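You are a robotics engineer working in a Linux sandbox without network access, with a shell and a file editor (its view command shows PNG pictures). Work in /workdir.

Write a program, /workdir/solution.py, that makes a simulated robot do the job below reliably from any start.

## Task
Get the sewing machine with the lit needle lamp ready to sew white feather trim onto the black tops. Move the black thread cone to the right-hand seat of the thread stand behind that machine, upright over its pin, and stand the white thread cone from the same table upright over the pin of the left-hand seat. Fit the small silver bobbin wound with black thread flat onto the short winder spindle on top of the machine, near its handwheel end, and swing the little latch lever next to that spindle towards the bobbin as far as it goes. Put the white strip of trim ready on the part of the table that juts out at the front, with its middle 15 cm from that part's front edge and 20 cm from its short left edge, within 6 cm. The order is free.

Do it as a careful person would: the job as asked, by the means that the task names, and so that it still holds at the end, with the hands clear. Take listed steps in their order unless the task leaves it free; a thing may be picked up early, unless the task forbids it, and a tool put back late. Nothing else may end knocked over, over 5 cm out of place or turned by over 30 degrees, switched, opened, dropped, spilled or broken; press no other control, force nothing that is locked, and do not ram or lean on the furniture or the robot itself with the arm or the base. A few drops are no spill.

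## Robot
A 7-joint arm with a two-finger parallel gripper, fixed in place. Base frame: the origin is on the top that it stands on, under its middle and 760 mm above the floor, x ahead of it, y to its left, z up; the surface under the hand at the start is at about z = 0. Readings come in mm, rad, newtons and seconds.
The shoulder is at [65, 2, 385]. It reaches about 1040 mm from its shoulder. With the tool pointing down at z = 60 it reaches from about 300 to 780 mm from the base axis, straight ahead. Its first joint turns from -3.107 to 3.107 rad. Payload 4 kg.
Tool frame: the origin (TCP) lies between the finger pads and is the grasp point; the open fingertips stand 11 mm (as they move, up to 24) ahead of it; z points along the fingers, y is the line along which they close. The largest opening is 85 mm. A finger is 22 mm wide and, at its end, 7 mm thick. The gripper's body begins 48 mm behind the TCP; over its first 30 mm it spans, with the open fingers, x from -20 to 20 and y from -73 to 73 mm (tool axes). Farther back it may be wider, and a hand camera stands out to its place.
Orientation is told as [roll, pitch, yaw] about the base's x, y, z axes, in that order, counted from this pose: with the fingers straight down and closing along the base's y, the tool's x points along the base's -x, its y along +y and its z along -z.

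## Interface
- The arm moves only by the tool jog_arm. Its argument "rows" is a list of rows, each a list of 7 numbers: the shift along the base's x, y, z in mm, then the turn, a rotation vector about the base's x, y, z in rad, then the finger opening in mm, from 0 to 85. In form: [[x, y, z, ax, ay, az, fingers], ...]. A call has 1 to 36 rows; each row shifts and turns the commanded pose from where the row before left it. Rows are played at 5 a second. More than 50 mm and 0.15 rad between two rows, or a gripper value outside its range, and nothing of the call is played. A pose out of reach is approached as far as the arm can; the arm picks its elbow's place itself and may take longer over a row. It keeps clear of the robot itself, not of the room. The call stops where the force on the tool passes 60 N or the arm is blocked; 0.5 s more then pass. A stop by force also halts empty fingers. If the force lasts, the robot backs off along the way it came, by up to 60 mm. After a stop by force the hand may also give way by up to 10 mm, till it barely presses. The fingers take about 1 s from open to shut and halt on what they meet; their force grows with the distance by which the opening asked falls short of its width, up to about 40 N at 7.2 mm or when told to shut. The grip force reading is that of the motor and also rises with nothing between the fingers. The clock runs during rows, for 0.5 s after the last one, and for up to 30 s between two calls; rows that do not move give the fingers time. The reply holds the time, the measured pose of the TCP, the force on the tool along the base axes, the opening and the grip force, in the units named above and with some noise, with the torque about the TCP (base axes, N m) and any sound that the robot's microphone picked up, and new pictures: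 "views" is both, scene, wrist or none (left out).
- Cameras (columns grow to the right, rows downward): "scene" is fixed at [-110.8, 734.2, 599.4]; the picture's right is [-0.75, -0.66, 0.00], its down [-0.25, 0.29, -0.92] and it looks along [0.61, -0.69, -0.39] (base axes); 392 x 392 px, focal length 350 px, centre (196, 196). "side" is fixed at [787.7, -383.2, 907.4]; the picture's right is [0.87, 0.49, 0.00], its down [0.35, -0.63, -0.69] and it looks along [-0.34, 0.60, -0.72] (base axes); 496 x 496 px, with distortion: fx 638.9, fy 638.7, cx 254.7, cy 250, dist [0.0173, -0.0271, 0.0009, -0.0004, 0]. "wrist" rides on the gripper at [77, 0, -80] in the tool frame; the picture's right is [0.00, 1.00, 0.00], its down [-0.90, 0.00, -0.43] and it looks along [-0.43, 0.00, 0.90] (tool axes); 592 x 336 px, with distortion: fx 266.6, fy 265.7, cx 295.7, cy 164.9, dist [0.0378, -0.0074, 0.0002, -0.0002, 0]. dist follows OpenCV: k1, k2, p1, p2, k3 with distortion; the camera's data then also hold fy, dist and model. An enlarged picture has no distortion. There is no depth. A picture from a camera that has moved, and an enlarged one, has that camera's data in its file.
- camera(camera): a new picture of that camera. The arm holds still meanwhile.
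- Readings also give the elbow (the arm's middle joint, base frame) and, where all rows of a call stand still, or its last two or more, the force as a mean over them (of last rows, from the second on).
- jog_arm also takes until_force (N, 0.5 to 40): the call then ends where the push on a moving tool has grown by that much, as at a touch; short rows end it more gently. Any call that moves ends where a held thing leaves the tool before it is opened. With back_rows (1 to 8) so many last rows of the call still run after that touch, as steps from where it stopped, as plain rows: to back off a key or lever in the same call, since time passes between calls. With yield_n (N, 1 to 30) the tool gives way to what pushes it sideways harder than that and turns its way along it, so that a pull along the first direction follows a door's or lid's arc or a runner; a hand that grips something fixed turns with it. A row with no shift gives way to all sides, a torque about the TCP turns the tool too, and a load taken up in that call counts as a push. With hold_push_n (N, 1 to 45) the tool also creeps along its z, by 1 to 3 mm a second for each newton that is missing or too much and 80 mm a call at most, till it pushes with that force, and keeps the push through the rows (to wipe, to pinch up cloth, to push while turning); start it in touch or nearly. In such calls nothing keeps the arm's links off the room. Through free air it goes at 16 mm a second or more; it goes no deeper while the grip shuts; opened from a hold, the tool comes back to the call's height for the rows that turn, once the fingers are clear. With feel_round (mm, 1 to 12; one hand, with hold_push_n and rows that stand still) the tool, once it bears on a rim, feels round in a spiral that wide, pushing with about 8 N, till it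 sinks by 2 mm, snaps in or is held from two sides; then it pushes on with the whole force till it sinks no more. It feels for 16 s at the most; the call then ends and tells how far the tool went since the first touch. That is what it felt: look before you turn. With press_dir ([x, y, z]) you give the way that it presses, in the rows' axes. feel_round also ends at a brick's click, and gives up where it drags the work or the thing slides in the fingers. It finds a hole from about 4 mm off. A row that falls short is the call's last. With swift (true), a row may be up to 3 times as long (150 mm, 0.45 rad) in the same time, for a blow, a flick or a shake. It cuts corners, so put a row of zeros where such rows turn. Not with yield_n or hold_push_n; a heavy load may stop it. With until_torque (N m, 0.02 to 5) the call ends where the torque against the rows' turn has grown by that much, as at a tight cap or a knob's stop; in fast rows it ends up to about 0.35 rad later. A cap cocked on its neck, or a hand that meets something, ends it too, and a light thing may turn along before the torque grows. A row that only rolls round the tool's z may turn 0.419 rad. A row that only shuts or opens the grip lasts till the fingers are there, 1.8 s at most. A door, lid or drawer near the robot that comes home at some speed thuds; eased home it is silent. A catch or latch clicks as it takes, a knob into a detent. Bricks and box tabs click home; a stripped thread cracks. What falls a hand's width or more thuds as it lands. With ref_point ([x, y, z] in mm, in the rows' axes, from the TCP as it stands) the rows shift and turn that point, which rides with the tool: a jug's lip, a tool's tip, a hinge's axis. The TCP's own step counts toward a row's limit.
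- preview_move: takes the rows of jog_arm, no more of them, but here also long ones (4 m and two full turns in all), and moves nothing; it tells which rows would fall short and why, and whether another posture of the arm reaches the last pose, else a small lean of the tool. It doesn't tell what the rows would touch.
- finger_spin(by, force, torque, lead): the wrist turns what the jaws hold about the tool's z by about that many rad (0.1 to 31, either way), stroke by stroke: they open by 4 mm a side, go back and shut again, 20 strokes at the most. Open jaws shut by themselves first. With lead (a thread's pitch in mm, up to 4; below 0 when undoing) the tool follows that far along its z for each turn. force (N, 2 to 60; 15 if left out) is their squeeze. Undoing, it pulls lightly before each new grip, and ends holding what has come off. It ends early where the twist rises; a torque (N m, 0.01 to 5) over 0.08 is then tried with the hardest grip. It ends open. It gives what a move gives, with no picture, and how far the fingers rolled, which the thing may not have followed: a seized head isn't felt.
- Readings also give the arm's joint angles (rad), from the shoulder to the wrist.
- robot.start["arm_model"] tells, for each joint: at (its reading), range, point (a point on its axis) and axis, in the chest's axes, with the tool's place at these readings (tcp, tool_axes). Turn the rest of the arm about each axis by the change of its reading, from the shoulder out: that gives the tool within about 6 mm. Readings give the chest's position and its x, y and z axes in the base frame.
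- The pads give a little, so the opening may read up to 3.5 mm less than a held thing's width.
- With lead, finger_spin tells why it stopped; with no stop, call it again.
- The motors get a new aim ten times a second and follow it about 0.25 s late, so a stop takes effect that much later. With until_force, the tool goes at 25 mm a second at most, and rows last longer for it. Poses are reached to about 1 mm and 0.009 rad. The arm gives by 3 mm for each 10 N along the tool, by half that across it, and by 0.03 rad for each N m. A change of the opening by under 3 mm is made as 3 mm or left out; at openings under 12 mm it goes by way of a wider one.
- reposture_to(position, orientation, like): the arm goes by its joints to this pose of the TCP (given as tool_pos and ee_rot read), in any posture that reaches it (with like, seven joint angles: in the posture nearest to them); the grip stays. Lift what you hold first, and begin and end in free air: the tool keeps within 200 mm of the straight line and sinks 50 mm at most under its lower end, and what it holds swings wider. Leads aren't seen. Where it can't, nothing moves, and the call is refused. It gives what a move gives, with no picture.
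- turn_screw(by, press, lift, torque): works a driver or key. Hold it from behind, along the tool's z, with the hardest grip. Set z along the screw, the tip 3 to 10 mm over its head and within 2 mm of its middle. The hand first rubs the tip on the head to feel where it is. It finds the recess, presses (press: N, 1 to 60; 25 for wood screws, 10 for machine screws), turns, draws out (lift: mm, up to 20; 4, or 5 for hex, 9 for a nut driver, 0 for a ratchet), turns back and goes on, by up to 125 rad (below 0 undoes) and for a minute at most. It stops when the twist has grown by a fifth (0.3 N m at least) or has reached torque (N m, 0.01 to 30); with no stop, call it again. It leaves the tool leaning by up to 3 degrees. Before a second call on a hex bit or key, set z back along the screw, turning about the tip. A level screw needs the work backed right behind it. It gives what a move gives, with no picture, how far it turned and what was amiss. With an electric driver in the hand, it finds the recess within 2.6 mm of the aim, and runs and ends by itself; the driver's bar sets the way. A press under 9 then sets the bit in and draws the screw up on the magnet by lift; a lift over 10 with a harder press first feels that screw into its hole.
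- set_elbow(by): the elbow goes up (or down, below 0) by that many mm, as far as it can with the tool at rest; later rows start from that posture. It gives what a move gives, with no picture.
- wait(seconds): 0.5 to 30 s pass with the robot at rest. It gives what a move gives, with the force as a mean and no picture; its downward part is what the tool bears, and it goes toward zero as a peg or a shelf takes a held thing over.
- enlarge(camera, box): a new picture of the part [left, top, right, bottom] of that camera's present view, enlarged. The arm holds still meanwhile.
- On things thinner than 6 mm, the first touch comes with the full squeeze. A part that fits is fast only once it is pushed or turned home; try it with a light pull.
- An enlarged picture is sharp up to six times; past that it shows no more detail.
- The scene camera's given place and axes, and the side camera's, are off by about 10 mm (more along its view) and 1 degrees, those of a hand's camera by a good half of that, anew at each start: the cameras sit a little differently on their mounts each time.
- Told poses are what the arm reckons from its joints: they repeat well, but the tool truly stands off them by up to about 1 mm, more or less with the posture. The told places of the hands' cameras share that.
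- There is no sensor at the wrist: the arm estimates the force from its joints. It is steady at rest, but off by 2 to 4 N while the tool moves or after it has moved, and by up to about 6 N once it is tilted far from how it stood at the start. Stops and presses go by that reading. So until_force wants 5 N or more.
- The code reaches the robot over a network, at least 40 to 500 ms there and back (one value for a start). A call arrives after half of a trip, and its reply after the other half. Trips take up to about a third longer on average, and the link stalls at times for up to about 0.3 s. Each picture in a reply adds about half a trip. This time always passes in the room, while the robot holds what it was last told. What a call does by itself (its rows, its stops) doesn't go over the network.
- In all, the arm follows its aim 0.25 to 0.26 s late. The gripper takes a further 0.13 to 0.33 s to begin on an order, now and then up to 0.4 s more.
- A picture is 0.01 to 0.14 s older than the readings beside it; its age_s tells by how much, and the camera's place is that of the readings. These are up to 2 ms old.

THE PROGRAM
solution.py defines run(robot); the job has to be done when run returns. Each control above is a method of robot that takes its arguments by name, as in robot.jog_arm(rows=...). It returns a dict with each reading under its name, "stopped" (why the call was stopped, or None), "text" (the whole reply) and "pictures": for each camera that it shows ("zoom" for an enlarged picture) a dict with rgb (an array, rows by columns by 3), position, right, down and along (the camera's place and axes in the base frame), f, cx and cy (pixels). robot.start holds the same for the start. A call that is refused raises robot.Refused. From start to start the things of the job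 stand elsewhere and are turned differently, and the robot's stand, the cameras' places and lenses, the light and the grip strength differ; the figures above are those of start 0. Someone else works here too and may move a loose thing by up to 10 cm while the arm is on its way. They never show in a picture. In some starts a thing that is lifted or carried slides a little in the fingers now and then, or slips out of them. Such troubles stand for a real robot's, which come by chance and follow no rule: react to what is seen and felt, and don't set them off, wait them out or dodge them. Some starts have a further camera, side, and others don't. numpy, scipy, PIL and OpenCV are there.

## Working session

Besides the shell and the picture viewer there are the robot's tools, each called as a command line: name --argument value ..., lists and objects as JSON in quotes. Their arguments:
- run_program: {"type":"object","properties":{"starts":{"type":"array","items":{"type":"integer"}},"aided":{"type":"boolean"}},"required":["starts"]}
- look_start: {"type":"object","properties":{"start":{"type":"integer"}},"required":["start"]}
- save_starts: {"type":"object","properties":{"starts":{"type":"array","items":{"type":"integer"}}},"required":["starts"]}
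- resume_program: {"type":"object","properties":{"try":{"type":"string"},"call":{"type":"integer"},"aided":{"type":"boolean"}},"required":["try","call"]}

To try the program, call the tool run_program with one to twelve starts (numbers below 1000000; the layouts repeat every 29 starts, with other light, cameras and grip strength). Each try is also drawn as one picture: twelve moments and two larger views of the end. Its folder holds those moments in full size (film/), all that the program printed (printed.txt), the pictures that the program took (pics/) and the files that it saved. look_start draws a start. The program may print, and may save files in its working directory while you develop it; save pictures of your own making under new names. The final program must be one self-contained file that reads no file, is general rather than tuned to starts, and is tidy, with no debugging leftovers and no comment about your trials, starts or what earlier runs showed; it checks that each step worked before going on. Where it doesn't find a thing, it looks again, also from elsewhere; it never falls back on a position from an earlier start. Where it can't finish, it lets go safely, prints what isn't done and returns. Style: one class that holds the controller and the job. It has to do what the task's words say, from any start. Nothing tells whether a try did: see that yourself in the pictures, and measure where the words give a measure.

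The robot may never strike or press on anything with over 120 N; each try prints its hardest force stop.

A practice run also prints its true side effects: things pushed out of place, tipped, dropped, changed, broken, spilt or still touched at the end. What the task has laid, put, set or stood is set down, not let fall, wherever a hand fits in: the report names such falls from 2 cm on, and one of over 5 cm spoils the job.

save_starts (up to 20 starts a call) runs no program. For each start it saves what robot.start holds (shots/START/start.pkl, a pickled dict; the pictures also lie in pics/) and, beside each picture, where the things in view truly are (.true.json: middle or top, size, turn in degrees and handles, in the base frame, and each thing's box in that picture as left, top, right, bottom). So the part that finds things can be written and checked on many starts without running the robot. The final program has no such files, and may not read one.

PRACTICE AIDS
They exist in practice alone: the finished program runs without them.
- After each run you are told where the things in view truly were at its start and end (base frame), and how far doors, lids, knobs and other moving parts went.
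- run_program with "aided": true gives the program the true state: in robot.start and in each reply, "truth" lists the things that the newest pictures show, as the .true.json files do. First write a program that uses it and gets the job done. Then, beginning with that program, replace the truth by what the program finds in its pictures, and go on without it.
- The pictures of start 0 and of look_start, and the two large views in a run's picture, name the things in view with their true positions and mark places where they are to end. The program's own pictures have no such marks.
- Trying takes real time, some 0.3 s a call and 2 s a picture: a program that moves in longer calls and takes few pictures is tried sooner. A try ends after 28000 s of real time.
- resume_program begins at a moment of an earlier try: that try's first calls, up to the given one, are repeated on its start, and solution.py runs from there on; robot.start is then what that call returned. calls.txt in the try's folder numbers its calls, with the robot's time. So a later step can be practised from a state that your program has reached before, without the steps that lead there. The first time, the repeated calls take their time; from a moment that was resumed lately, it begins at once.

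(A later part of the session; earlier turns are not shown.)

```bash
cd /workdir; cat runs/056_start138/printed.txt | cut -c1-220 | head -120; cat dev/x8.py
```

```text
{'name': 'winder spindle', 'centre': [682.0, 308.0, 225.0], 'moves': 'turns', 'axis': [0.0, 0.0, 1.0], 'pivot': [682.0, 308.0, 225.0], 'now': 0.0, 'shut_open': [0.0, 360.0]}
0 z 11.8 [-0.7, 1.1, 2.1] {'name': 'winder spindle', 'centre': [682.0, 308.0, 225.0], 'moves': 'turns', 'axis': [0.0, 0.0, 1.0], 'pivot': [682.0, 308.0, 225.0], 'now': 0.0, 'shut_open': [0.0, 360.0]} {'name': 'winder spi
0 z 11.6 [-1.3, 0.0, 0.6] {'name': 'winder spindle', 'centre': [682.0, 308.0, 225.0], 'moves': 'turns', 'axis': [0.0, 0.0, 1.0], 'pivot': [682.0, 308.0, 225.0], 'now': 6.9, 'shut_open': [0.0, 360.0]} {'name': 'winder spi
0 z 11.9 [-1.0, 1.3, -0.4] {'name': 'winder spindle', 'centre': [682.0, 308.0, 225.0], 'moves': 'turns', 'axis': [0.0, 0.0, 1.0], 'pivot': [682.0, 308.0, 225.0], 'now': 1.8, 'shut_open': [0.0, 360.0]} {'name': 'winder sp
0 z 11.8 [-1.0, 0.6, 1.3] {'name': 'winder spindle', 'centre': [682.0, 308.0, 225.0], 'moves': 'turns', 'axis': [0.0, 0.0, 1.0], 'pivot': [682.0, 308.0, 225.0], 'now': 13.0, 'shut_open': [0.0, 360.0]} {'name': 'winder sp
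1 z 11.8 [-1.7, 0.6, 0.3] {'name': 'winder spindle', 'centre': [682.0, 308.0, 225.0], 'moves': 'turns', 'axis': [0.0, 0.0, 1.0], 'pivot': [682.0, 308.0, 225.0], 'now': 9.9, 'shut_open': [0.0, 360.0]} {'name': 'winder spi
1 z 11.6 [0.3, 0.0, -0.6] {'name': 'winder spindle', 'centre': [682.0, 308.0, 225.0], 'moves': 'turns', 'axis': [0.0, 0.0, 1.0], 'pivot': [682.0, 308.0, 225.0], 'now': -4.6, 'shut_open': [0.0, 360.0]} {'name': 'winder sp
1 z 11.6 [0.5, -0.1, 1.5] {'name': 'winder spindle', 'centre': [682.0, 308.0, 225.0], 'moves': 'turns', 'axis': [0.0, 0.0, 1.0], 'pivot': [682.0, 308.0, 225.0], 'now': -2.5, 'shut_open': [0.0, 360.0]} {'name': 'winder sp
1 z 11.7 [-1.1, -0.1, 1.5] {'name': 'winder spindle', 'centre': [682.0, 308.0, 225.0], 'moves': 'turns', 'axis': [0.0, 0.0, 1.0], 'pivot': [682.0, 308.0, 225.0], 'now': -1.1, 'shut_open': [0.0, 360.0]} {'name': 'winder s
2 z 11.6 [0.1, 0.2, 0.1] {'name': 'winder spindle', 'centre': [682.0, 308.0, 225.0], 'moves': 'turns', 'axis': [0.0, 0.0, 1.0], 'pivot': [682.0, 308.0, 225.0], 'now': -5.5, 'shut_open': [0.0, 360.0]} {'name': 'winder spi
2 z 11.6 [-1.0, 0.5, 2.2] {'name': 'winder spindle', 'centre': [682.0, 308.0, 225.0], 'moves': 'turns', 'axis': [0.0, 0.0, 1.0], 'pivot': [682.0, 308.0, 225.0], 'now': -12.6, 'shut_open': [0.0, 360.0]} {'name': 'winder s
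2 z 11.6 [0.0, 1.9, 1.2] {'name': 'winder spindle', 'centre': [682.0, 308.0, 225.0], 'moves': 'turns', 'axis': [0.0, 0.0, 1.0], 'pivot': [682.0, 308.0, 225.0], 'now': -6.6, 'shut_open': [0.0, 360.0]} {'name': 'winder spi
2 z 11.6 [-0.5, 1.5, 0.9] {'name': 'winder spindle', 'centre': [682.0, 308.0, 225.0], 'moves': 'turns', 'axis': [0.0, 0.0, 1.0], 'pivot': [682.0, 308.0, 225.0], 'now': -11.6, 'shut_open': [0.0, 360.0]} {'name': 'winder s
3 z 11.6 [0.0, 0.2, -1.0] {'name': 'winder spindle', 'centre': [682.0, 308.0, 225.0], 'moves': 'turns', 'axis': [0.0, 0.0, 1.0], 'pivot': [682.0, 308.0, 225.0], 'now': -11.5, 'shut_open': [0.0, 360.0]} {'name': 'winder s
3 z 11.4 [-2.2, 0.6, 0.5] {'name': 'winder spindle', 'centre': [682.0, 308.0, 225.0], 'moves': 'turns', 'axis': [0.0, 0.0, 1.0], 'pivot': [682.0, 308.0, 225.0], 'now': -17.1, 'shut_open': [0.0, 360.0]} {'name': 'winder s
3 z 11.5 [-0.4, 0.1, 0.7] {'name': 'winder spindle', 'centre': [682.0, 308.0, 225.0], 'moves': 'turns', 'axis': [0.0, 0.0, 1.0], 'pivot': [682.0, 308.0, 225.0], 'now': -17.1, 'shut_open': [0.0, 360.0]} {'name': 'winder s
3 z 11.6 [-1.1, 0.4, 0.9] {'name': 'winder spindle', 'centre': [682.0, 308.0, 225.0], 'moves': 'turns', 'axis': [0.0, 0.0, 1.0], 'pivot': [682.0, 308.0, 225.0], 'now': -20.4, 'shut_open': [0.0, 360.0]} {'name': 'winder s
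def run(robot):
    J=Dbg(R(robot)); restore(J,'054_start138')
    J.opening=0.0; J.held=J.width; J.yaw,J.lean=J.facing,BOBBIN_LEAN
    def ang():
        t=[t for t in robot.camera(camera='wrist').get('truth') or [] if t['name']=='winder spindle' and 'top' not in t]
        return t[0] if t else None
    print(ang())
    def a():
        t=ang()
        return next((v for k,v in t.items() if k in('turned_to','at','angle','value','joint','opening')),t) if t else np.nan
    home=J.sight_spindle(J.tcp-UP*31,False)
    for k in range(16):
        style=k//4
        aim=home+heading(J.facing+90*k+45)*1.6
        J.jog(aim+UP*15); a0=a()
        J.touch((aim+J.tcp)/2*FLAT+UP*(aim[2]+6),step=1.0 if style<2 else 0.5,force=6 if style<2 else 5); a1=a(); z=J.tcp[2]-home[2]; F=J.reply['ft_force']
        if style%2: J.jog(J.tcp+UP*2.5,step=0.8)
        J.move(home+UP*31,step=25); a2=a()
        print(style,'z %.1f'%z,F,a0,a1,a2)
    finish(J)
```

```bash
cd /workdir; sed -n 1,420p solution.py
```

```text
"""Gets the sewing machine ready: two thread cones, the bobbin, its latch and the trim.

Lengths are in mm, angles in degrees unless they are named otherwise, and places
in the robot's base frame. Everything is found with the camera on the hand.
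"""
import itertools
from types import SimpleNamespace

import cv2
import numpy as np
from scipy.optimize import least_squares
from scipy.spatial.transform import Rotation

UP = np.array([0.0, 0.0, 1.0])
FLAT = np.array([1.0, 1.0, 0.0])

# The robot.
FINGERS_DOWN = np.diag([-1.0, 1.0, -1.0])
LENS_ON_TOOL = np.array([77.0, 0.0, -80.0])
LENS_AXES = np.array([[0.0, 1.0, 0.0], [-0.902, 0.0, -0.431], [-0.431, 0.0, 0.902]]).T
SHOULDER = np.array([62.0, 0.0, 385.0])
WRIST_BEHIND_TCP = 310.0
WRIST_REACH = (305.0, 715.0)
LAST_JOINT_GAP = 12.0        # the last joint cannot bring the tool's yaw this near to the arm's own
WIDE_OPEN, FINGER_WIDTH = 85.0, 22.0
ROBOT_FOOT = 135.0           # half the width of the plate that it stands on
MOUNT_SPREAD = np.array([5.0, 5.0, 9.0, 0.008, 0.008, 0.008])
HOME, HOME_YAW = np.array([390.0, 240.0, 520.0]), -45.0
HOME_JOINTS = [0.6, 0.1, 0.0, 1.4, 0.0, 1.6, 1.8]
TRAVEL_HEIGHT = 340.0
TURNING_PLACE = np.array([450.0, 260.0, 390.0])      # every yaw is in reach here

# The things of the job.
CONE_HEIGHT = 115.0
CONE_TAPER = 0.2             # mm of width for each mm of height
TUBE_RADIUS, TUBE_HEIGHT = 14.0, 111.3      # the green tube's end, and its middle's height over the cone's foot
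LYING_CONE_HEIGHT, LYING_CONE_TILT = 28.0, 97.0      # of its middle over the table, and from upright
SEAT_RADIUS, SEAT_PIN_HEIGHT = 52.0, 70.0
BOBBIN_RADIUS, BOBBIN_HEIGHT, BOBBIN_HOLE_RADIUS = 10.5, 9.0, 3.15
WINDER_RADIUS, SPINDLE_HEIGHT = 12.9, 11.0
BOBBIN_PLAY = 0.6            # how far off the spindle's axis the bobbin still slips on
LATCH_LENGTH, LATCH_WIDTH = 42.0, 6.5
TRIM_WIDTH = 30.0
MACHINE_FRONT, MACHINE_END = 60.0, 200.0      # the hand keeps so far in front of the winder, or to its right

# How they are handled.
CONE_LEAN, CONE_OPENING, CONE_GRIP_HEIGHT, CONE_CLEARANCE = 30.0, 82.0, 77.0, 150.0
POLE_DETOUR = 100.0          # cones pass this far in front of the seats, clear of the stand's pole
BOBBIN_LEAN, BOBBIN_OPENING, BOBBIN_GRIP_HEIGHT = 8.0, 36.0, 4.4      # the fingertips' height over its underside
STEEP_LEAN = 27.0            # keeps the hand off the machine when the fingers work close in front of it
TRIM_OPENING, TRIM_PUSH = 50.0, 6.0      # mm and N
TRIM_PLACE, TRIM_TOLERANCE = (200.0, 150.0), 30.0      # from the jutting part's left edge and from its front edge
# Views of the winder: yaw from the arm's own, lean, distance, and angle above the lens's axis.
# All of them keep the wrist clear of the thread stand's pole.
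WINDER_VIEWS = ((-69, 12, 160, 8), (-30, 26, 160, 20), (-50, 3, 280, -12), (-130, -28, 190, 10),
                (-205, -8, 290, 21), (-230, 0, 160, 21), (-250, -29, 190, -12))


def unit(vector):
    return vector / np.linalg.norm(vector, axis=-1, keepdims=True)


def heading(yaw):
    """The level unit vector (or vectors) at this yaw."""
    yaw = np.radians(yaw)
    return np.stack([np.cos(yaw), np.sin(yaw), np.zeros_like(yaw)], -1)


def yaw_of(vector):
    return float(np.degrees(np.arctan2(vector[1], vector[0])))


def wrapped(angle, period=360.0):
    return (angle + period / 2) % period - period / 2


def level_distance(a, b):
    return float(np.linalg.norm((a - b)[:2]))


def attitude(yaw, lean=0.0):
    """The tool's axes with the fingers down, leaning so that they point towards yaw."""
    return Rotation.from_euler("ZY", [yaw, -lean], degrees=True).as_matrix() @ FINGERS_DOWN


class Job:
    """Holds the controller and does the job.

    A step that goes wrong raises RuntimeError; it is then begun again with a fresh look.
    """

    def __init__(self, robot):
        self.robot = robot
        self.held = None             # the opening with which a thing was gripped, while it is in the hand
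        self.trail = []              # the poses that the held thing has come by
        self.mount = np.zeros(6)     # shift and turn of the hand camera from its told pose, in its own axes
        self.read(robot.start)
        self.opening = WIDE_OPEN     # the opening asked for
        self.yaw, self.lean = self.angles[0], -self.angles[1]      # the attitude asked for
        lens = robot.start["pictures"]["wrist"]
        self.focal, self.centre = lens["f"], np.array([lens["cx"], lens["cy"]])
        self.frame = np.array(lens["rgb"].shape[1::-1], float)
        self.corner = self.back = self.left = None    # the jutting part's front left corner, and the table's axes
        self.facing = None           # the yaw that faces the table's back
        self.winder = None           # the middle of the winder's disc
        self.latch_at_rest = None    # the yaw of the latch before it is swung
        self.latch_force = 18.0      # N; each further push is firmer
        self.seats = {}              # the middle of each seat's top
        self.seats_seen_free = set()
        self.last_seen = {}

    # ------------------------------------------------------------------ moving

    def read(self, reply):
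        """Takes in the readings of a reply, and notices a thing that has left the hand."""
        self.tcp = np.array(reply["tool_pos"], float)
        self.axes = Rotation.from_euler("xyz", reply["ee_rot"]).as_matrix() @ FINGERS_DOWN
        self.angles = np.degrees(reply["ee_rot"][::-1])
        self.joints = np.array(reply["joint angles"], float)
        joint_yaw = yaw_of(self.tcp) + np.degrees(self.joints[6]) - 180
        self.angles[0] = joint_yaw + wrapped(self.angles[0] - joint_yaw)
        self.width = max(float(reply["gripper_width"]), 0.0)
        self.stopped = reply.get("stopped")
        if self.held is not None and (self.width < 0.4 * self.held or "left the tool" in (self.stopped or "")):
            self.held = None
            raise RuntimeError("it slipped out of the fingers")

    def tip_length(self, opening=None):
        """How far the fingertips stand ahead of the TCP."""
        opening = self.width if opening is None else opening
        return 24.0 - 13.0 * (min(opening, WIDE_OPEN) / WIDE_OPEN) ** 2.6

    def tips_at(self, spot, yaw, lean):
        """The TCP's place that puts the tips of nearly shut fingers at spot."""
        return spot - attitude(yaw, lean)[:, 2] * self.tip_length(2 * BOBBIN_RADIUS)

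    @staticmethod
    def in_reach(position, yaw, lean):
        wrist = position - WRIST_BEHIND_TCP * attitude(yaw, lean)[:, 2] - SHOULDER
        return (WRIST_REACH[0] < np.linalg.norm(wrist) < WRIST_REACH[1]
                and abs(wrapped(yaw - yaw_of(wrist))) > LAST_JOINT_GAP)

    def first_in_reach(self, positions, attitudes):
        """The first of these (yaw, lean) pairs with which the hand gets to all of the positions."""
        for yaw, lean in attitudes:
            if all(self.in_reach(position, yaw, lean) for position in positions):
                return yaw, lean
        raise RuntimeError("it is out of reach")

    @staticmethod
    def over(position, height, yaw, lean):
        """The place at this height over position, drawn in towards the robot where it is out of reach."""
        wrist = position * FLAT + UP * height - WRIST_BEHIND_TCP * attitude(yaw, lean)[:, 2] - SHOULDER
        excess = np.linalg.norm(wrist[:2]) - np.sqrt(WRIST_REACH[1] ** 2 - wrist[2] ** 2)
        return position * FLAT + UP * height - unit(wrist * FLAT) * max(excess, 0)

    def jog(self, position, yaw=None, lean=None, step=45.0, **options):
        """Goes straight to a pose, turning the way that the last joint's range allows."""
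        if yaw is not None:
            self.yaw = yaw_of(position) - 180 + wrapped(yaw - yaw_of(position) + 180)
        if lean is not None:
            self.lean = lean
        while True:
            shift, turn = position - self.tcp, np.array([self.yaw, -self.lean, 0.0]) - self.angles
            count = int(max(1, np.ceil(np.linalg.norm(shift) / step), np.ceil(np.linalg.norm(turn) / 7)))
            frames = Rotation.from_euler("ZYX", np.linspace(self.angles, self.angles + turn, count + 1), degrees=True)
            rows = [[*(shift / count).tolist(), *roll.tolist(), self.opening]
                    for roll in (frames[1:] * frames[:-1].inv()).as_rotvec()[:36]]
            begun = self.tcp, self.angles
            self.read(self.robot.jog_arm(rows=rows, **options))
            stuck = np.linalg.norm(self.tcp - begun[0]) + np.linalg.norm(self.angles - begun[1]) < 10
            if count <= 36 or self.stopped or stuck:
                return

    def move(self, position, yaw=None, lean=None, step=45.0):
        """Goes straight to a pose through free air."""
        self.jog(position, yaw, lean, step)
        if self.stopped or np.linalg.norm(self.tcp - position) > 12:
            raise RuntimeError(f"the hand did not get to {np.round(position)} ({self.stopped or 'out of reach'})")
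        self.trail.append((self.tcp, self.yaw, self.lean))

    def travel(self, position, yaw, lean):
        """Goes to a pose by a way that stays above the things on the table and above the machine."""
        turn = yaw_of(position) - 180 + wrapped(yaw - yaw_of(position) + 180) - self.angles[0]
        far = level_distance(self.tcp, position) > 130 or abs(turn) > 45
        height = TRAVEL_HEIGHT if far else min(max(self.tcp[2], position[2]), TRAVEL_HEIGHT)
        if self.tcp[2] < height - 30:
            self.jog(self.over(self.tcp, height, self.yaw, self.lean))
        if abs(turn) > 100:
            self.jog(TURNING_PLACE, self.angles[0] + turn / 2, 0.0)
        if position[2] < height - 30:
            self.jog(self.over(position, height, yaw, lean), yaw, lean)
        self.move(position, yaw, lean)

    def touch(self, position, force=6.0, step=3.0):
        """Goes slowly towards a place and tells whether it met something on the way."""
        self.jog(position, step=step, until_force=force)
        return bool(self.stopped)

    def fingers(self, opening):
        self.opening = float(opening)
        self.read(self.robot.jog_arm(rows=[[0, 0, 0, 0, 0, 0, self.opening]] * 2))

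    def grasp(self, least, most):
        """Shuts the fingers on a thing whose width lies in this range."""
        self.fingers(0)
        if not least <= self.width <= most:
            raise RuntimeError(f"the fingers shut to {self.width:.1f} mm")
        self.held, self.trail = self.width, [(self.tcp, self.yaw, self.lean)]

    def release(self, opening):
        self.held = None
        self.fingers(opening)

    def take_posture(self):
        """Brings the arm into the elbow-up posture from which all of the work is reached."""
        if self.tcp[2] < TRAVEL_HEIGHT:
            self.jog(self.over(self.tcp, TRAVEL_HEIGHT, self.yaw, self.lean))
        for shift, turn in (((0, 0, 0), 0), ((0, 80, -40), -90), ((60, 60, -60), -45)):
            self.jog(HOME + shift, HOME_YAW + turn, 0.0)
            try:
                self.read(self.robot.reposture_to(position=HOME.tolist(), like=HOME_JOINTS,
                                                  orientation=[0, 0, float(np.radians(HOME_YAW))]))
            except self.robot.Refused:
                self.read(self.robot.set_elbow(by=150))
            else:
                self.yaw = HOME_YAW
                return

    # ------------------------------------------------------------------ looking

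    def look(self):
        return self.as_view(self.robot.camera(camera="wrist")["pictures"]["wrist"])

    def look_closely(self, target, half):
        """An enlarged picture that shows at least half mm to each side of target."""
        lens = SimpleNamespace(origin=self.tcp + self.axes @ LENS_ON_TOOL, axes=self.axes @ LENS_AXES,
                               focal=self.focal, centre=self.centre)
        rows = half * self.focal / np.linalg.norm(target - lens.origin)
        size = self.frame / 2 * np.clip(2 * rows / self.frame[1], 1 / 6, 0.9)
        middle = np.clip(self.project(lens, target), size, self.frame - size)
        box = [int(round(edge)) for edge in (*(middle - size), *(middle + size))]
        return self.as_view(self.robot.enlarge(camera="wrist", box=box)["pictures"]["zoom"])

    def viewpoint(self, target, yaw, lean, distance, above=5.0, aside=0.0):
        """The TCP's place from which target shows so far away, so many degrees above and beside the lens's axis."""
        sight = unit(np.array([np.tan(np.radians(aside)), -np.tan(np.radians(above)), 1.0]))
        return target - attitude(yaw, lean) @ (LENS_ON_TOOL + LENS_AXES @ sight * distance)

    def look_from(self, position, yaw, lean):
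        self.travel(position, yaw, lean)
        return self.look()

    def look_from_each(self, positions, leans):
        """Views from these places, facing the table's back, each with the first of the leans that is in reach."""
        views = []
        for position in positions:
            lean = next((lean for lean in leans if self.in_reach(position, self.facing, lean)), None)
            if lean is not None:
                views.append(self.look_from(position, self.facing, lean))
        return views

    def look_down_on(self, spot, shifts=(-60, 60)):
        """Wide views of the table round spot, from high up and from places apart along the table."""
        return self.look_from_each([spot * FLAT + self.left * shift + self.back * 20 + UP * 400 for shift in shifts],
                                   (-15, 0, 15, -30))

    # ------------------------------------------------------------------ pictures and their geometry

    def as_view(self, picture):
        """A hand camera's picture without distortion, with a mask of what the fingers leave free."""
        focal = np.array([picture["f"], picture.get("fy", picture["f"])], float)
        centre = np.array([picture["cx"], picture["cy"]], float)
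        rgb = np.asarray(picture["rgb"], np.float32)
        free = np.ones(rgb.shape[:2], np.float32)
        if "dist" in picture:
            lens = np.array([[focal[0], 0, centre[0]], [0, focal[1], centre[1]], [0, 0, 1]])
            rgb, free = (cv2.undistort(a, lens, np.asarray(picture["dist"], float)) for a in (rgb, free))
        axes = Rotation.from_matrix(np.array([picture[k] for k in ("right", "down", "along")], float).T)
        view = SimpleNamespace(rgb=rgb, grey=rgb.mean(2), free=free, focal=focal, centre=centre,
                               origin=np.array(picture["position"], float), axes=axes.as_matrix())
        for side in (-1, 1):
            inner = self.width / 2 - 1
            corners = np.array([[x, side * (inner + y), z] for x in (-14, 14) for y, z in
                                ((0, self.tip_length() + 3), (16, self.tip_length() + 3), (0, -30), (48, -30))])
            outline = self.project(view, self.tcp + corners @ self.axes.T)
            cv2.fillConvexPoly(free, cv2.convexHull(outline.astype(np.int32)), 0)
        return view

    def lens_pose(self, view, mount=None):
        """Place and axes of the camera, corrected by how it truly sits on its mount."""
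        mount = self.mount if mount is None else mount
        return view.origin + view.axes @ mount[:3], view.axes @ Rotation.from_rotvec(mount[3:]).as_matrix()

    def project(self, view, points):
        origin, axes = self.lens_pose(view)
        seen = (points - origin) @ axes
        return seen[..., :2] / np.maximum(seen[..., 2:], 1.0) * view.focal + view.centre

    def ray(self, view, pixels, mount=None):
        origin, axes = self.lens_pose(view, mount)
        flat = (np.asarray(pixels, float) - view.centre) / view.focal
        return origin, unit(np.concatenate([flat, np.ones_like(flat[..., :1])], -1) @ axes.T)

    def on_level(self, view, pixels, height):
        """Where the rays through these pixels meet the level plane at this height."""
        origin, along = self.ray(view, pixels)
        return origin + along * (height - origin[2]) / np.minimum(along[..., 2:], -1e-3)

    def triangulate(self, sightings):
        """The point nearest to the rays of (view, pixel) pairs, and by how much they miss it at most."""
        rays = [self.ray(view, pixel) for view, pixel in sightings]
        across = [np.eye(3) - np.outer(along, along) for _, along in rays]
        point = np.linalg.lstsq(sum(across), sum(m @ origin for m, (origin, _) in zip(across, rays)), rcond=None)[0]
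        return point, max(np.linalg.norm(m @ (point - origin)) for m, (origin, _) in zip(across, rays))

    def sample(self, view, points, layer=None):
        """A layer of the view (grey, if none is given) at a 2-D array of points, and which of them show."""
        pixels = self.project(view, points).astype(np.float32)
        values = cv2.remap(view.grey if layer is None else layer, pixels, None, cv2.INTER_LINEAR,
                           borderMode=cv2.BORDER_REPLICATE)
        return values, cv2.remap(view.free, pixels, None, cv2.INTER_LINEAR) > 0.99

    @staticmethod
    def grid(centre, half, pitch):
        """A level square of points round centre; columns go along x and rows along y."""
        steps = np.arange(-half, half + pitch / 2, pitch)
        x, y = np.meshgrid(steps, steps)
        return np.asarray(centre, float) + np.stack([x, y, np.zeros_like(x)], -1)

    def ring_map(self, view, points, pitch, radii):
        """For each point of a grid, how well the edges round it follow circles of these radii (up to 1)."""
        grey, shows = self.sample(view, points)
        grey = cv2.GaussianBlur(np.log(grey + 15), (0, 0), 0.8)
        gx, gy = (cv2.Sobel(grey, cv2.CV_32F, *order) / 8 for order in ((1, 0), (0, 1)))
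        weight = cv2.erode(shows.astype(np.float32), np.ones((5, 5))) / (gx * gx + gy * gy + 0.012 ** 2)
        half = int(max(radii) / pitch) + 3
        x, y = np.meshgrid(*[np.arange(-half, half + 1.0)] * 2)
        ring = sum(np.exp(-(np.hypot(x, y) - radius / pitch) ** 2) for radius in radii)
        ring, turn = ring / ring.sum(), 2 * np.arctan2(y, x)
        return (cv2.filter2D((gx * gx - gy * gy) * weight, -1, ring * np.cos(turn), borderType=cv2.BORDER_CONSTANT)
                + cv2.filter2D(2 * gx * gy * weight, -1, ring * np.sin(turn), borderType=cv2.BORDER_CONSTANT))

    def sweep_for_rings(self, views, centre, half, pitch, heights, radii, count):
        """The level rings that all views agree on best, as (score, centre) pairs, best first."""
        points = self.grid(centre * FLAT, half, pitch)
        scores = np.array([np.min([self.ring_map(view, points + UP * height, pitch, radii) for view in views], 0)
                           for height in heights])
        best, level = scores.max(0), scores.argmax(0)
        found = []
        for _ in range(count):
            row, column = np.unravel_index(best.argmax(), best.shape)
            found.append((float(best[row, column]), points[row, column] + UP * heights[level[row, column]]))
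            cv2.circle(best, (int(column), int(row)), int(1.5 * max(radii) / pitch), -1.0, -1)
        return found

    def fit_circle(self, view, centre, radius, slack, outward=0, contrast=0.05):
        """Fits a level circle to the edges within slack of the given one.

        outward is 1 where it must get brighter outwards, -1 where darker and 0 for either.
        Gives the centre (at the given height), the radius and the share of the rim that was seen.
        """
        spokes = heading(np.arange(0.0, 360.0, 5.0))
        pixel = np.linalg.norm(centre - view.origin) / view.focal[0]
        reach = np.arange(max(radius - slack, 0.3 * radius), radius + slack, pixel / 2)
        grey, shows = self.sample(view, centre + spokes[:, None] * reach[:, None])
        grey = cv2.GaussianBlur(np.sqrt(grey / 128), (0, 0), sigmaX=2.0, sigmaY=0.01)
        slope = np.gradient(grey, axis=1) * 6
        slope = (slope * outward if outward else np.abs(slope)) * shows
        middle = slope[:, 1:-1]
        spoke, step = np.nonzero((middle > contrast) & (middle >= slope[:, :-2]) & (middle > slope[:, 2:])
                                 & shows[:, :-2] & shows[:, 2:])
        if len(spoke) < 12:
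            return centre, radius, 0.0
        before, peak, after = (slope[spoke, step + k] for k in range(3))
        distance = reach[step + 1] + pixel / 4 * (before - after) / (before - 2 * peak + after)
        edges = spokes[spoke, :2] * distance[:, None]
        tolerance = max(0.7 * pixel, 0.022 * radius)
        shifts = self.grid(np.zeros(3), slack, max(tolerance, slack / 20)).reshape(-1, 3)[:, :2]
        distances = np.linalg.norm(edges - shifts[:, None], axis=2)
        sizes = radius * np.array([0.94, 0.97, 1.0, 1.03, 1.06])
        votes = np.array([np.exp(-((distances - size) / (2 * tolerance)) ** 2) @ np.minimum(peak, 4 * contrast)
                          for size in sizes])
        size, shift = np.unravel_index(votes.argmax(), votes.shape)
        fit = least_squares(lambda c: np.append(np.linalg.norm(edges - c[:2], axis=1) - c[2], 0.2 * (c[2] - radius)),
                            [*shifts[shift], sizes[size]], loss="arctan", f_scale=tolerance)
        agreeing = np.unique(spoke[np.abs(fit.fun[:-1]) < 1.5 * tolerance])
        return centre + [*fit.x[:2], 0], float(fit.x[2]), len(agreeing) / len(spokes)

    # ------------------------------------------------------------------ what the pictures show

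    def table_in(self, view):
        """The table's yaw and the front left corner of its jutting part, or None."""
        pitch = 2.5
        points = self.grid(view.origin * FLAT, 650, pitch)
        grey, shows = self.sample(view, points)
        dark = (grey < 0.55 * np.percentile(grey[shows], 75)) & shows
        floor = cv2.morphologyEx(dark.astype(np.uint8), cv2.MORPH_OPEN, np.ones((15, 15)))
        inside = cv2.erode(shows.astype(np.uint8), np.ones((7, 7))) > 0
        rim = (cv2.dilate(floor, np.ones((3, 3))) > floor) & ~dark & inside
        smooth = cv2.GaussianBlur(floor.astype(np.float32), (0, 0), 2.5)
        inward = -np.stack([cv2.Sobel(smooth, cv2.CV_32F, 1, 0), cv2.Sobel(smooth, cv2.CV_32F, 0, 1), 0 * smooth], -1)
        spots, inward = points[rim], unit(inward[rim] + 1e-9)

        def longest_line(spots, inward, normal):
            spots = spots[inward @ normal > 0.95]
            offsets = spots @ normal
            return max((spots[np.abs(offsets - offset) < 6] for offset in offsets[::4]), key=len, default=spots)

        front = max((longest_line(spots, inward, heading(yaw)) for yaw in np.arange(-135.0, 45.0, 1.5)), key=len)
        if len(front) * pitch < 350:
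            return None
        back = np.linalg.svd((front - front.mean(0))[:, :2], full_matrices=False)[2][1]
        back = np.append(back, 0) * np.sign(back @ (view.origin - front.mean(0))[:2])
        left, depth = np.cross(UP, back), (spots - front.mean(0)) @ back
        jutting = (depth > 15) & (depth < 130) & (np.abs(spots @ left - (front @ left).max()) < 60)
        side = longest_line(spots[jutting], inward[jutting], -left)
        if len(side) * pitch < 60:
            return None
        return yaw_of(back), back * (front @ back).mean() + left * (side @ left).mean()
```

```bash
cd /workdir; sed -n 421,760p solution.py
```

```text
    def tubes_in(self, view):
        """The green card tubes that stick out of thread cones: the pixel of each, and the angle that it spans."""
        rgb = cv2.GaussianBlur(view.rgb, (0, 0), 0.7)
        white = np.median(rgb[view.grey >= np.percentile(view.grey, 70)], 0)
        red, green, blue = (rgb / white).transpose(2, 0, 1)
        greenness = green - np.maximum(red, blue)
        peak = cv2.dilate(greenness, np.ones((9, 9)))
        mask = (greenness > np.maximum(0.35 * peak, 0.035)).astype(np.uint8)
        blocked = cv2.dilate((view.free < 0.99).astype(np.uint8), np.ones((3, 3)), borderValue=1,
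                             borderType=cv2.BORDER_CONSTANT)
        tubes = []
        for outline in cv2.findContours(cv2.morphologyEx(mask, cv2.MORPH_CLOSE, np.ones((3, 3))),
                                        cv2.RETR_EXTERNAL, cv2.CHAIN_APPROX_NONE)[0]:
            moments, (columns, rows) = cv2.moments(cv2.convexHull(outline)), outline[:, 0].T
            if moments["m00"] > 25 and peak[rows, columns].max() > 0.06 and not blocked[rows, columns].any():
                pixel = np.array([moments["m10"], moments["m01"]]) / moments["m00"]
                rays = self.ray(view, outline[:, 0])[1]
                tubes.append(SimpleNamespace(pixel=pixel, angle=np.linalg.norm(rays[:, None] - rays, axis=2).max()))
        return tubes

    def colour_of(self, views, top):
        """The colour of the thread on an upright cone with its tube at top."""
        shades = []
        for view in views:
            around = heading(yaw_of(view.origin - top) + np.arange(-40.0, 41.0, 10.0))
            depths = np.arange(10.0, 50.0, 5.0)[:, None, None]
            rgb, shows = self.sample(view, top - UP * depths + around * (19 + 0.12 * depths), view.rgb)
            shades.extend(rgb[shows] / np.percentile(view.grey, 70))
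        if not shades:
            return None
        shade = np.median(shades, 0)
        if shade.max() < 0.3:
            return "black"
        return "white" if shade.min() > 0.7 * shade.max() else "coloured"

    def cones_in(self, views):
        """The cones whose tubes show in two views: the tube's middle and the thread's colour."""
        cones = []
        for first, second in itertools.combinations(views, 2):
            for a, b in itertools.product(self.tubes_in(first), self.tubes_in(second)):
                tube, miss = self.triangulate([(first, a.pixel), (second, b.pixel)])
                widths = np.array([a.angle, b.angle]) * np.linalg.norm(tube - [first.origin, second.origin], axis=1)
                if miss < 4 and np.all(np.abs(widths / (2 * TUBE_RADIUS) - 1) < 0.25):
                    cones.append(SimpleNamespace(tube=tube, colour=self.colour_of([first, second], tube)))
        return cones

    def upright_cones_in(self, views, colour):
        """The tubes of the cones of this colour that stand on the table or higher."""
        return [cone.tube for cone in self.cones_in(views)
                if cone.colour == colour and cone.tube[2] > 0.8 * TUBE_HEIGHT]

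    def tube_ends_in(self, view):
        """The ends of card tubes that lie on the open table: the width and the place of each, narrowest first."""
        ends = [(tube.angle, self.on_level(view, tube.pixel, LYING_CONE_HEIGHT)) for tube in self.tubes_in(view)]
        ends = [(angle * np.linalg.norm(end - view.origin), end) for angle, end in ends if self.is_open(end, 40)]
        return sorted(ends, key=lambda end: end[0])

    def lying_cone_in(self, view):
        """A cone that lies on its side: its middle and the yaw from its tip to its foot; or None."""
        for (narrow, tip), (wide, foot) in itertools.combinations(self.tube_ends_in(view), 2):
            if wide > 1.2 * narrow and 0.8 < level_distance(tip, foot) / CONE_HEIGHT < 1.1:
                return (tip + foot) / 2, yaw_of(foot - tip)
        return None

    def dark_spots_in(self, view, height):
        """Dark spots no larger than a bobbin on a bright surface, darkest first."""
        grey = cv2.GaussianBlur(view.grey, (0, 0), 0.8)
        size = int(1.2 * 2 * BOBBIN_RADIUS * view.focal[0] / (view.origin[2] - height)) | 1
        around = cv2.morphologyEx(grey, cv2.MORPH_CLOSE, np.ones((size, size)))
        depth = (around - grey) / np.percentile(view.grey, 70) * view.free
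        count, labels, boxes, _ = cv2.connectedComponentsWithStats((depth > 0.15).astype(np.uint8))
        spots = []
        for label in range(1, count):
            if boxes[label, 2:4].max() <= 1.6 * size:
                rows, columns = np.nonzero(labels == label)
                weights = depth[rows, columns]
                pixel = np.array([columns @ weights, rows @ weights]) / weights.sum()
                spots.append((weights.max(), self.on_level(view, pixel, height)))
        return [spot for _, spot in sorted(spots, key=lambda entry: -entry[0])
                if self.is_open(spot) and level_distance(spot, view.origin) < 280]

    def bobbin_in(self, view, guess, slack):
        """A flat bobbin near guess, or None: the middle of its top face, at guess's height and as its size tells."""
        pitch = max(0.2, np.linalg.norm(guess - view.origin) / view.focal[0])
        points = self.grid(guess, slack + BOBBIN_RADIUS + 2, pitch)
        scales = (0.9, 0.95, 1.0, 1.05, 1.1)
        holes, rims = (np.array([self.ring_map(view, points, pitch, [radius * scale]) for scale in scales])
                       for radius in (BOBBIN_HOLE_RADIUS, BOBBIN_RADIUS))
        best = np.unravel_index((holes + rims).argmax(), holes.shape)
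        if holes[best] + rims[best] < 0.8 or min(holes[best], rims[best]) < 0.18:
            return None
        for radius, outward, contrast in ((BOBBIN_HOLE_RADIUS, 1, 0.015), (BOBBIN_RADIUS, 0, 0.01)):
            top, seen, share = self.fit_circle(view, points[best[1:]], radius * scales[best[0]], 1.2, outward, contrast)
            if share > 0.6:
                origin = self.lens_pose(view)[0]
                return SimpleNamespace(top=top, by_size=origin + (top - origin) * radius / seen)
        return None

    def bobbin_edge_in(self, view, guess):
        """A bobbin on its edge near guess, known by its sharp dark band of thread: its middle and axle; or None."""
        pitch = 0.4
        points, offsets = self.grid(guess * FLAT + UP * BOBBIN_RADIUS, 24, pitch), self.grid(np.zeros(3), 14, pitch)
        shade = np.log(cv2.GaussianBlur(self.sample(view, points)[0], (0, 0), 1.0) + 5)

        def rise(outward, inner, outer, aside):
            """By how much it gets brighter from so far to so far outward of each point."""
            dark, bright = ((np.abs(offsets @ outward - at) < 0.7)
                            & (np.abs(offsets @ np.cross(UP, outward) - aside) < 3) for at in (inner, outer))
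            return cv2.filter2D(shade, -1, bright / bright.sum() - dark / dark.sum(), borderType=cv2.BORDER_REPLICATE)

        bands = []
        for axle in heading(np.arange(0.0, 180.0, 5.0)):
            sides = [rise(way, 2.7, 4.7, aside) for way in (axle, -axle) for aside in (-6, 0, 6)]
            ends = [2 * rise(np.cross(UP, way), 7, 13, 0) for way in (axle, -axle)]
            contrast = np.min(sides + ends, 0)
            bands.append((contrast.max(), points[np.unravel_index(contrast.argmax(), contrast.shape)], axle))
        contrast, middle, axle = max(bands, key=lambda band: band[0])
        return (middle, axle) if contrast > 0.4 else None

    def latch_in(self, view):
        """The dark bar next to the winder: its free end, which points to the front, and its direction; or None."""
        pitch = 0.5
        points = self.grid(self.winder + UP * SPINDLE_HEIGHT, 65, pitch)
        grey, shows = self.sample(view, points)
        shade = np.where(shows, np.clip(grey / np.median(grey[shows]), 0.5, 1.0), 1.0).astype(np.float32)
        near = np.abs(np.linalg.norm(points - points.mean((0, 1)), axis=2) - 30) < 15
        offsets = self.grid(np.zeros(3), LATCH_LENGTH / 2 + 6, pitch)
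        bars = []
        for way in heading(self.facing + 180 + np.arange(-50.0, 51.0)):
            beyond = np.maximum(np.abs(offsets @ way) - LATCH_LENGTH / 2,
                                np.abs(offsets @ np.cross(UP, way)) - LATCH_WIDTH / 2)
            bar, margin = beyond < 0, (beyond > 0.5) & (beyond < 3.5)
            contrast = cv2.filter2D(shade, -1, margin / margin.sum() - bar / bar.sum()) * near
            middle = points[np.unravel_index(contrast.argmax(), contrast.shape)]
            bars.append((contrast.max(), middle + way * LATCH_LENGTH / 2, way))
        contrast, end, way = max(bars, key=lambda bar: bar[0])
        return (end, way) if contrast > 0.12 else None

    def trim_in(self, view):
        """The white strip on the open table, known by its two sharp edges: its middle, yaw and length; or None."""
        pitch = 2.0
        points = self.grid(view.origin * FLAT, min(2.2 * view.origin[2], 520), pitch)
        blue, shows = self.sample(view, points, view.rgb[..., 2])
        shade = np.log(cv2.GaussianBlur(blue, (0, 0), 0.7) + 5)
        dark = (cv2.dilate(shade, np.ones((9, 9))) - shade > 0.7) | (blue < 0.4 * np.percentile(view.rgb[..., 2], 70))
        known = cv2.erode((shows & ~dark).astype(np.float32), np.ones((5, 5)))
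        offsets = self.grid(np.zeros(3), TRIM_WIDTH + 4, pitch)

        def sharp_drop(outward):
            """By how much it gets darker half a width away, less the slope that a soft shadow would have there."""
            beyond, aside = offsets @ outward - TRIM_WIDTH / 2, np.abs(offsets @ np.cross(UP, outward))
            bands = [(aside < 9) & (np.abs(beyond - at) < 2) for at in (-11, -5, 5, 11)]
            kernel = sum(weight * band / band.sum() for weight, band in zip((-5 / 6, 11 / 6, -11 / 6, 5 / 6), bands))
            return cv2.filter2D(shade, -1, kernel) * (cv2.filter2D(known, -1, sum(bands) / np.sum(bands)) > 0.99)

        drop = np.max([np.minimum(sharp_drop(way), sharp_drop(-way)) for way in heading(np.arange(0.0, 180, 15))], 0)
        spine = (drop > 0.04) & (drop > 0.6 * cv2.dilate(drop, np.ones((15, 15)))) & self.is_open(points, 45)
        count, labels = cv2.connectedComponents(cv2.dilate(spine.astype(np.uint8), np.ones((9, 9))))
        strips = []
        for label in range(1, count):
            part = spine & (labels == label)
            spots = points[part]
            way = np.linalg.svd(spots - spots.mean(0), full_matrices=False)[2][0]
            along = spots @ way
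            middle = np.mean([spots[np.abs(along - at) < 10].mean(0) for at in np.unique(along.round(-1))], 0)
            distances = np.linalg.norm(spots - middle, axis=1)
            spot = spots[distances < distances.min() + 20].mean(0)
            if 120 < np.ptp(along) < 300 and self.is_open(spot):
                strips.append(SimpleNamespace(middle=middle, spot=spot, yaw=yaw_of(way), length=np.ptp(along),
                                              weight=drop[part].sum()))
        return max(strips, key=lambda strip: strip.weight, default=None)

    def is_open(self, points, margin=0.0):
        """Which points lie on the open table: in front of the machine, or beside its handwheel end."""
        ahead, beside = (self.winder - points) @ self.back, (self.winder - points) @ self.left
        return (((points - self.corner) @ self.back > 5) & ((points - self.corner) @ self.left < 150)
                & (ahead + margin > np.where(beside > MACHINE_END, 0, MACHINE_FRONT))
                & (np.abs(points[..., :2]).max(-1) > ROBOT_FOOT - margin) & (points[..., 0] > 0))

    def on_table(self, from_left, from_front, height=0.0):
        """The point so far from the jutting part's left edge and from its front edge."""
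        return self.corner - self.left * from_left + self.back * from_front + UP * height

    # ------------------------------------------------------------------ the workplace

    def find_table(self):
        for shift, yaw in (((0, 0, 0), HOME_YAW), ((40, 90, 30), HOME_YAW), ((-60, 60, 30), HOME_YAW - 30),
                           ((60, -60, 30), HOME_YAW + 20)):
            table = self.table_in(self.look_from(HOME + shift, yaw, -20))
            if table:
                self.facing, self.corner = table
                self.back = heading(self.facing)
                self.left = np.cross(UP, self.back)
                return True
        return False

    def find_winder(self):
        """Finds the bright disc in its dark ring on top of the machine."""
        for from_left, from_front in ((290, 340), (230, 300), (350, 300)):
            views = self.look_from_each([self.on_table(from_left + shift, from_front + shift / 2, 450)
                                         for shift in (-55, 55)], (-3, 10, 20))
            if len(views) < 2:
                continue
            for score, guess in self.sweep_for_rings(views, self.on_table(from_left - 90, from_front + 20), 240, 1.2,
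                                                     np.arange(150.0, 320.0, 6.0), (WINDER_RADIUS, 15), 2):
                if score > 0.45 and self.calibrate_on_winder(guess):
                    return True
        return False

    def calibrate_on_winder(self, guess):
        """Looks at the winder from all round; that gives both its place and the camera's true place on the hand."""
        self.mount, self.winder = np.zeros(6), guess
        sightings = []
        for turn, lean, distance, above in WINDER_VIEWS:
            yaw = yaw_of(guess) + turn
            position = self.viewpoint(self.winder, yaw, lean, distance, above)
            if not self.in_reach(position, yaw, lean):
                continue
            self.move(position, yaw, lean)
            view = self.look_closely(self.winder, 32)
            centre, radius, share = self.fit_circle(view, self.winder, WINDER_RADIUS, 14, outward=-1, contrast=0.1)
            if share > 0.5:
                span = np.linalg.norm(centre - self.lens_pose(view)[0]) * WINDER_RADIUS / radius
                sightings.append((view, self.project(view, centre), span))
                miss = self.adjust_mount(sightings)
            elif not sightings:
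                return False
        return len(sightings) >= 4 and miss < 2.0

    def adjust_mount(self, sightings):
        """Fits the mount and the winder's place to (view, pixel, distance) sightings; gives the worst miss."""
        def misses(values):
            terms = [0.4 * values[:6] / MOUNT_SPREAD]
            for view, pixel, span in sightings:
                origin, along = self.ray(view, pixel, values[:6])
                offset = values[6:] - origin
                terms += [offset - along * (offset @ along), [0.1 * (offset @ along - span)]]
            return np.concatenate(terms)

        fit = least_squares(misses, np.append(self.mount, self.winder), x_scale="jac", loss="soft_l1", f_scale=0.6)
        self.mount, self.winder = fit.x[:6], fit.x[6:]
        return np.linalg.norm(fit.fun[6:].reshape(-1, 4), axis=1).max()

    def look_at_stand(self, shifts=(-110, -210)):
        """Wide views of what stands behind the machine's handwheel end."""
        return self.look_from_each([self.winder + self.left * shift + self.back * 80 + UP * 260 for shift in shifts],
                                   (32, 40))

    def seat_in(self, views, guess):
        """The middle of an empty seat's top near guess, or None."""
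        fits = [(view, self.fit_circle(view, guess, SEAT_RADIUS, 12, contrast=0.02)) for view in views]
        sightings = [(view, self.project(view, centre)) for view, (centre, _, share) in fits if share > 0.65]
        if len(sightings) < 2:
            return None
        seat, miss = self.triangulate(sightings)
        return seat if miss < 3 and np.linalg.norm(seat - guess) < 25 else None

    def find_seats(self):
        """Finds the thread stand's two seats: raised discs side by side, empty or with a cone on them."""
        for shifts in ((-110, -210), (-50, -150), (-170, -270)):
            views = self.look_at_stand(shifts)
            rings = self.sweep_for_rings(views, self.winder + self.back * 220 + self.left * np.mean(shifts), 260, 2.5,
                                         np.arange(150.0, 380.0, 6.0), (SEAT_RADIUS,), 2)
            cones = [cone for cone in self.cones_in(views) if cone.tube[2] > 2 * TUBE_HEIGHT]
            self.last_seen.update({cone.colour: cone.tube for cone in cones})
            seats = [cone.tube - UP * TUBE_HEIGHT for cone in cones] + [ring for score, ring in rings if score > 0.55]
            for pair in itertools.combinations(seats, 2):
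                apart = np.abs(np.array([UP, self.back, self.left]) @ (pair[0] - pair[1]))
                if apart[0] < 20 and apart[1] < 70 and 2 * SEAT_RADIUS < apart[2] < 260:
                    self.seats = dict(zip(("right", "left"), sorted(pair, key=lambda seat: seat @ self.left)))
                    return True
        return False

    def table_spots(self, first=None):
        """Places to search on the table, beginning with the one given."""
        spots = [self.on_table(*spot) for spot in ((280, 140), (470, 200), (110, 150), (-20, 250))]
        return [first * FLAT] + spots if first is not None and self.is_open(first, 60) else spots

    # ------------------------------------------------------------------ the cones

    def look_at_cone(self, tube, colour):
        """Looks at a cone from the front with the hand held as it is for gripping it; gives its tube, or None."""
        self.opening = CONE_OPENING
        views = [self.look_from(self.viewpoint(tube, self.facing, CONE_LEAN, 200, 0, aside), self.facing, CONE_LEAN)
                 for aside in (-11, 11)]
        return min(self.upright_cones_in(views, colour), key=lambda other: np.linalg.norm(other - tube), default=None)

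    def find_cone(self, colour):
        """The tube of the upright cone of this colour, as seen from close by. A cone that has fallen is stood up."""
        def guesses():
            if colour in self.last_seen:
                yield self.last_seen[colour]
            for spot in self.table_spots(self.last_seen.get(colour)):
                views = self.look_down_on(spot)
                yield from (tube for tube in self.upright_cones_in(views, colour) if self.is_open(tube, 60))
                lying = self.find_lying_cone(views)
                if lying:
                    self.last_seen[colour] = self.free_place(views) + UP * TUBE_HEIGHT
                    self.stand_up(*lying, self.last_seen[colour] * FLAT)
                    yield self.last_seen[colour]
            yield from (tube for tube in self.upright_cones_in(self.look_at_stand(), colour)
                        if tube[2] > 2 * TUBE_HEIGHT)

        for guess in guesses():
            tube = self.look_at_cone(guess, colour)
            if tube is not None:
                self.last_seen[colour] = tube
                return tube
        raise RuntimeError("it is not to be seen")

    def find_lying_cone(self, views):
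        """Looks straight down on the tube ends that these views show; gives a lying cone's middle and yaw, or None."""
        lying = None
        for _, spot in [end for view in views for end in self.tube_ends_in(view)][:3]:
            for _ in range(2):
                for view in self.look_down_on(lying[0] if lying else spot, shifts=(0,)):
                    lying = self.lying_cone_in(view) or lying
            if lying:
                break
        return lying

    def free_place(self, views):
        """A place in front of the machine that these views show free."""
        spots = [spot for view in views for spot in self.dark_spots_in(view, BOBBIN_HEIGHT)]
        return max((self.on_table(from_left, 150) for from_left in (300, 250, 360)),
                   key=lambda place: min([70] + [level_distance(place, spot) for spot in spots]))

    def stand_up(self, middle, yaw, place):
        """Grips a lying cone across its body, tips it upright in the air and sets it on its foot at place."""
        grip = middle - heading(yaw) * (CONE_GRIP_HEIGHT - CONE_HEIGHT / 2)
        yaw, lean = self.first_in_reach([grip, grip + UP * 70], [(yaw + turn, lean) for turn in (0, 13, -13, 26, -26)
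                                                                 for lean in (22, 14, 7, 0)])
        self.opening = WIDE_OPEN
        self.travel(grip + UP * 70, yaw, lean)
        if self.touch(grip, force=10, step=5):
            raise RuntimeError("the fingers met something on the way down")
        self.grasp(42, 68)
        self.move(grip + UP * 70, step=25)
        self.move(place + UP * CONE_CLEARANCE, lean=0, step=25)
```

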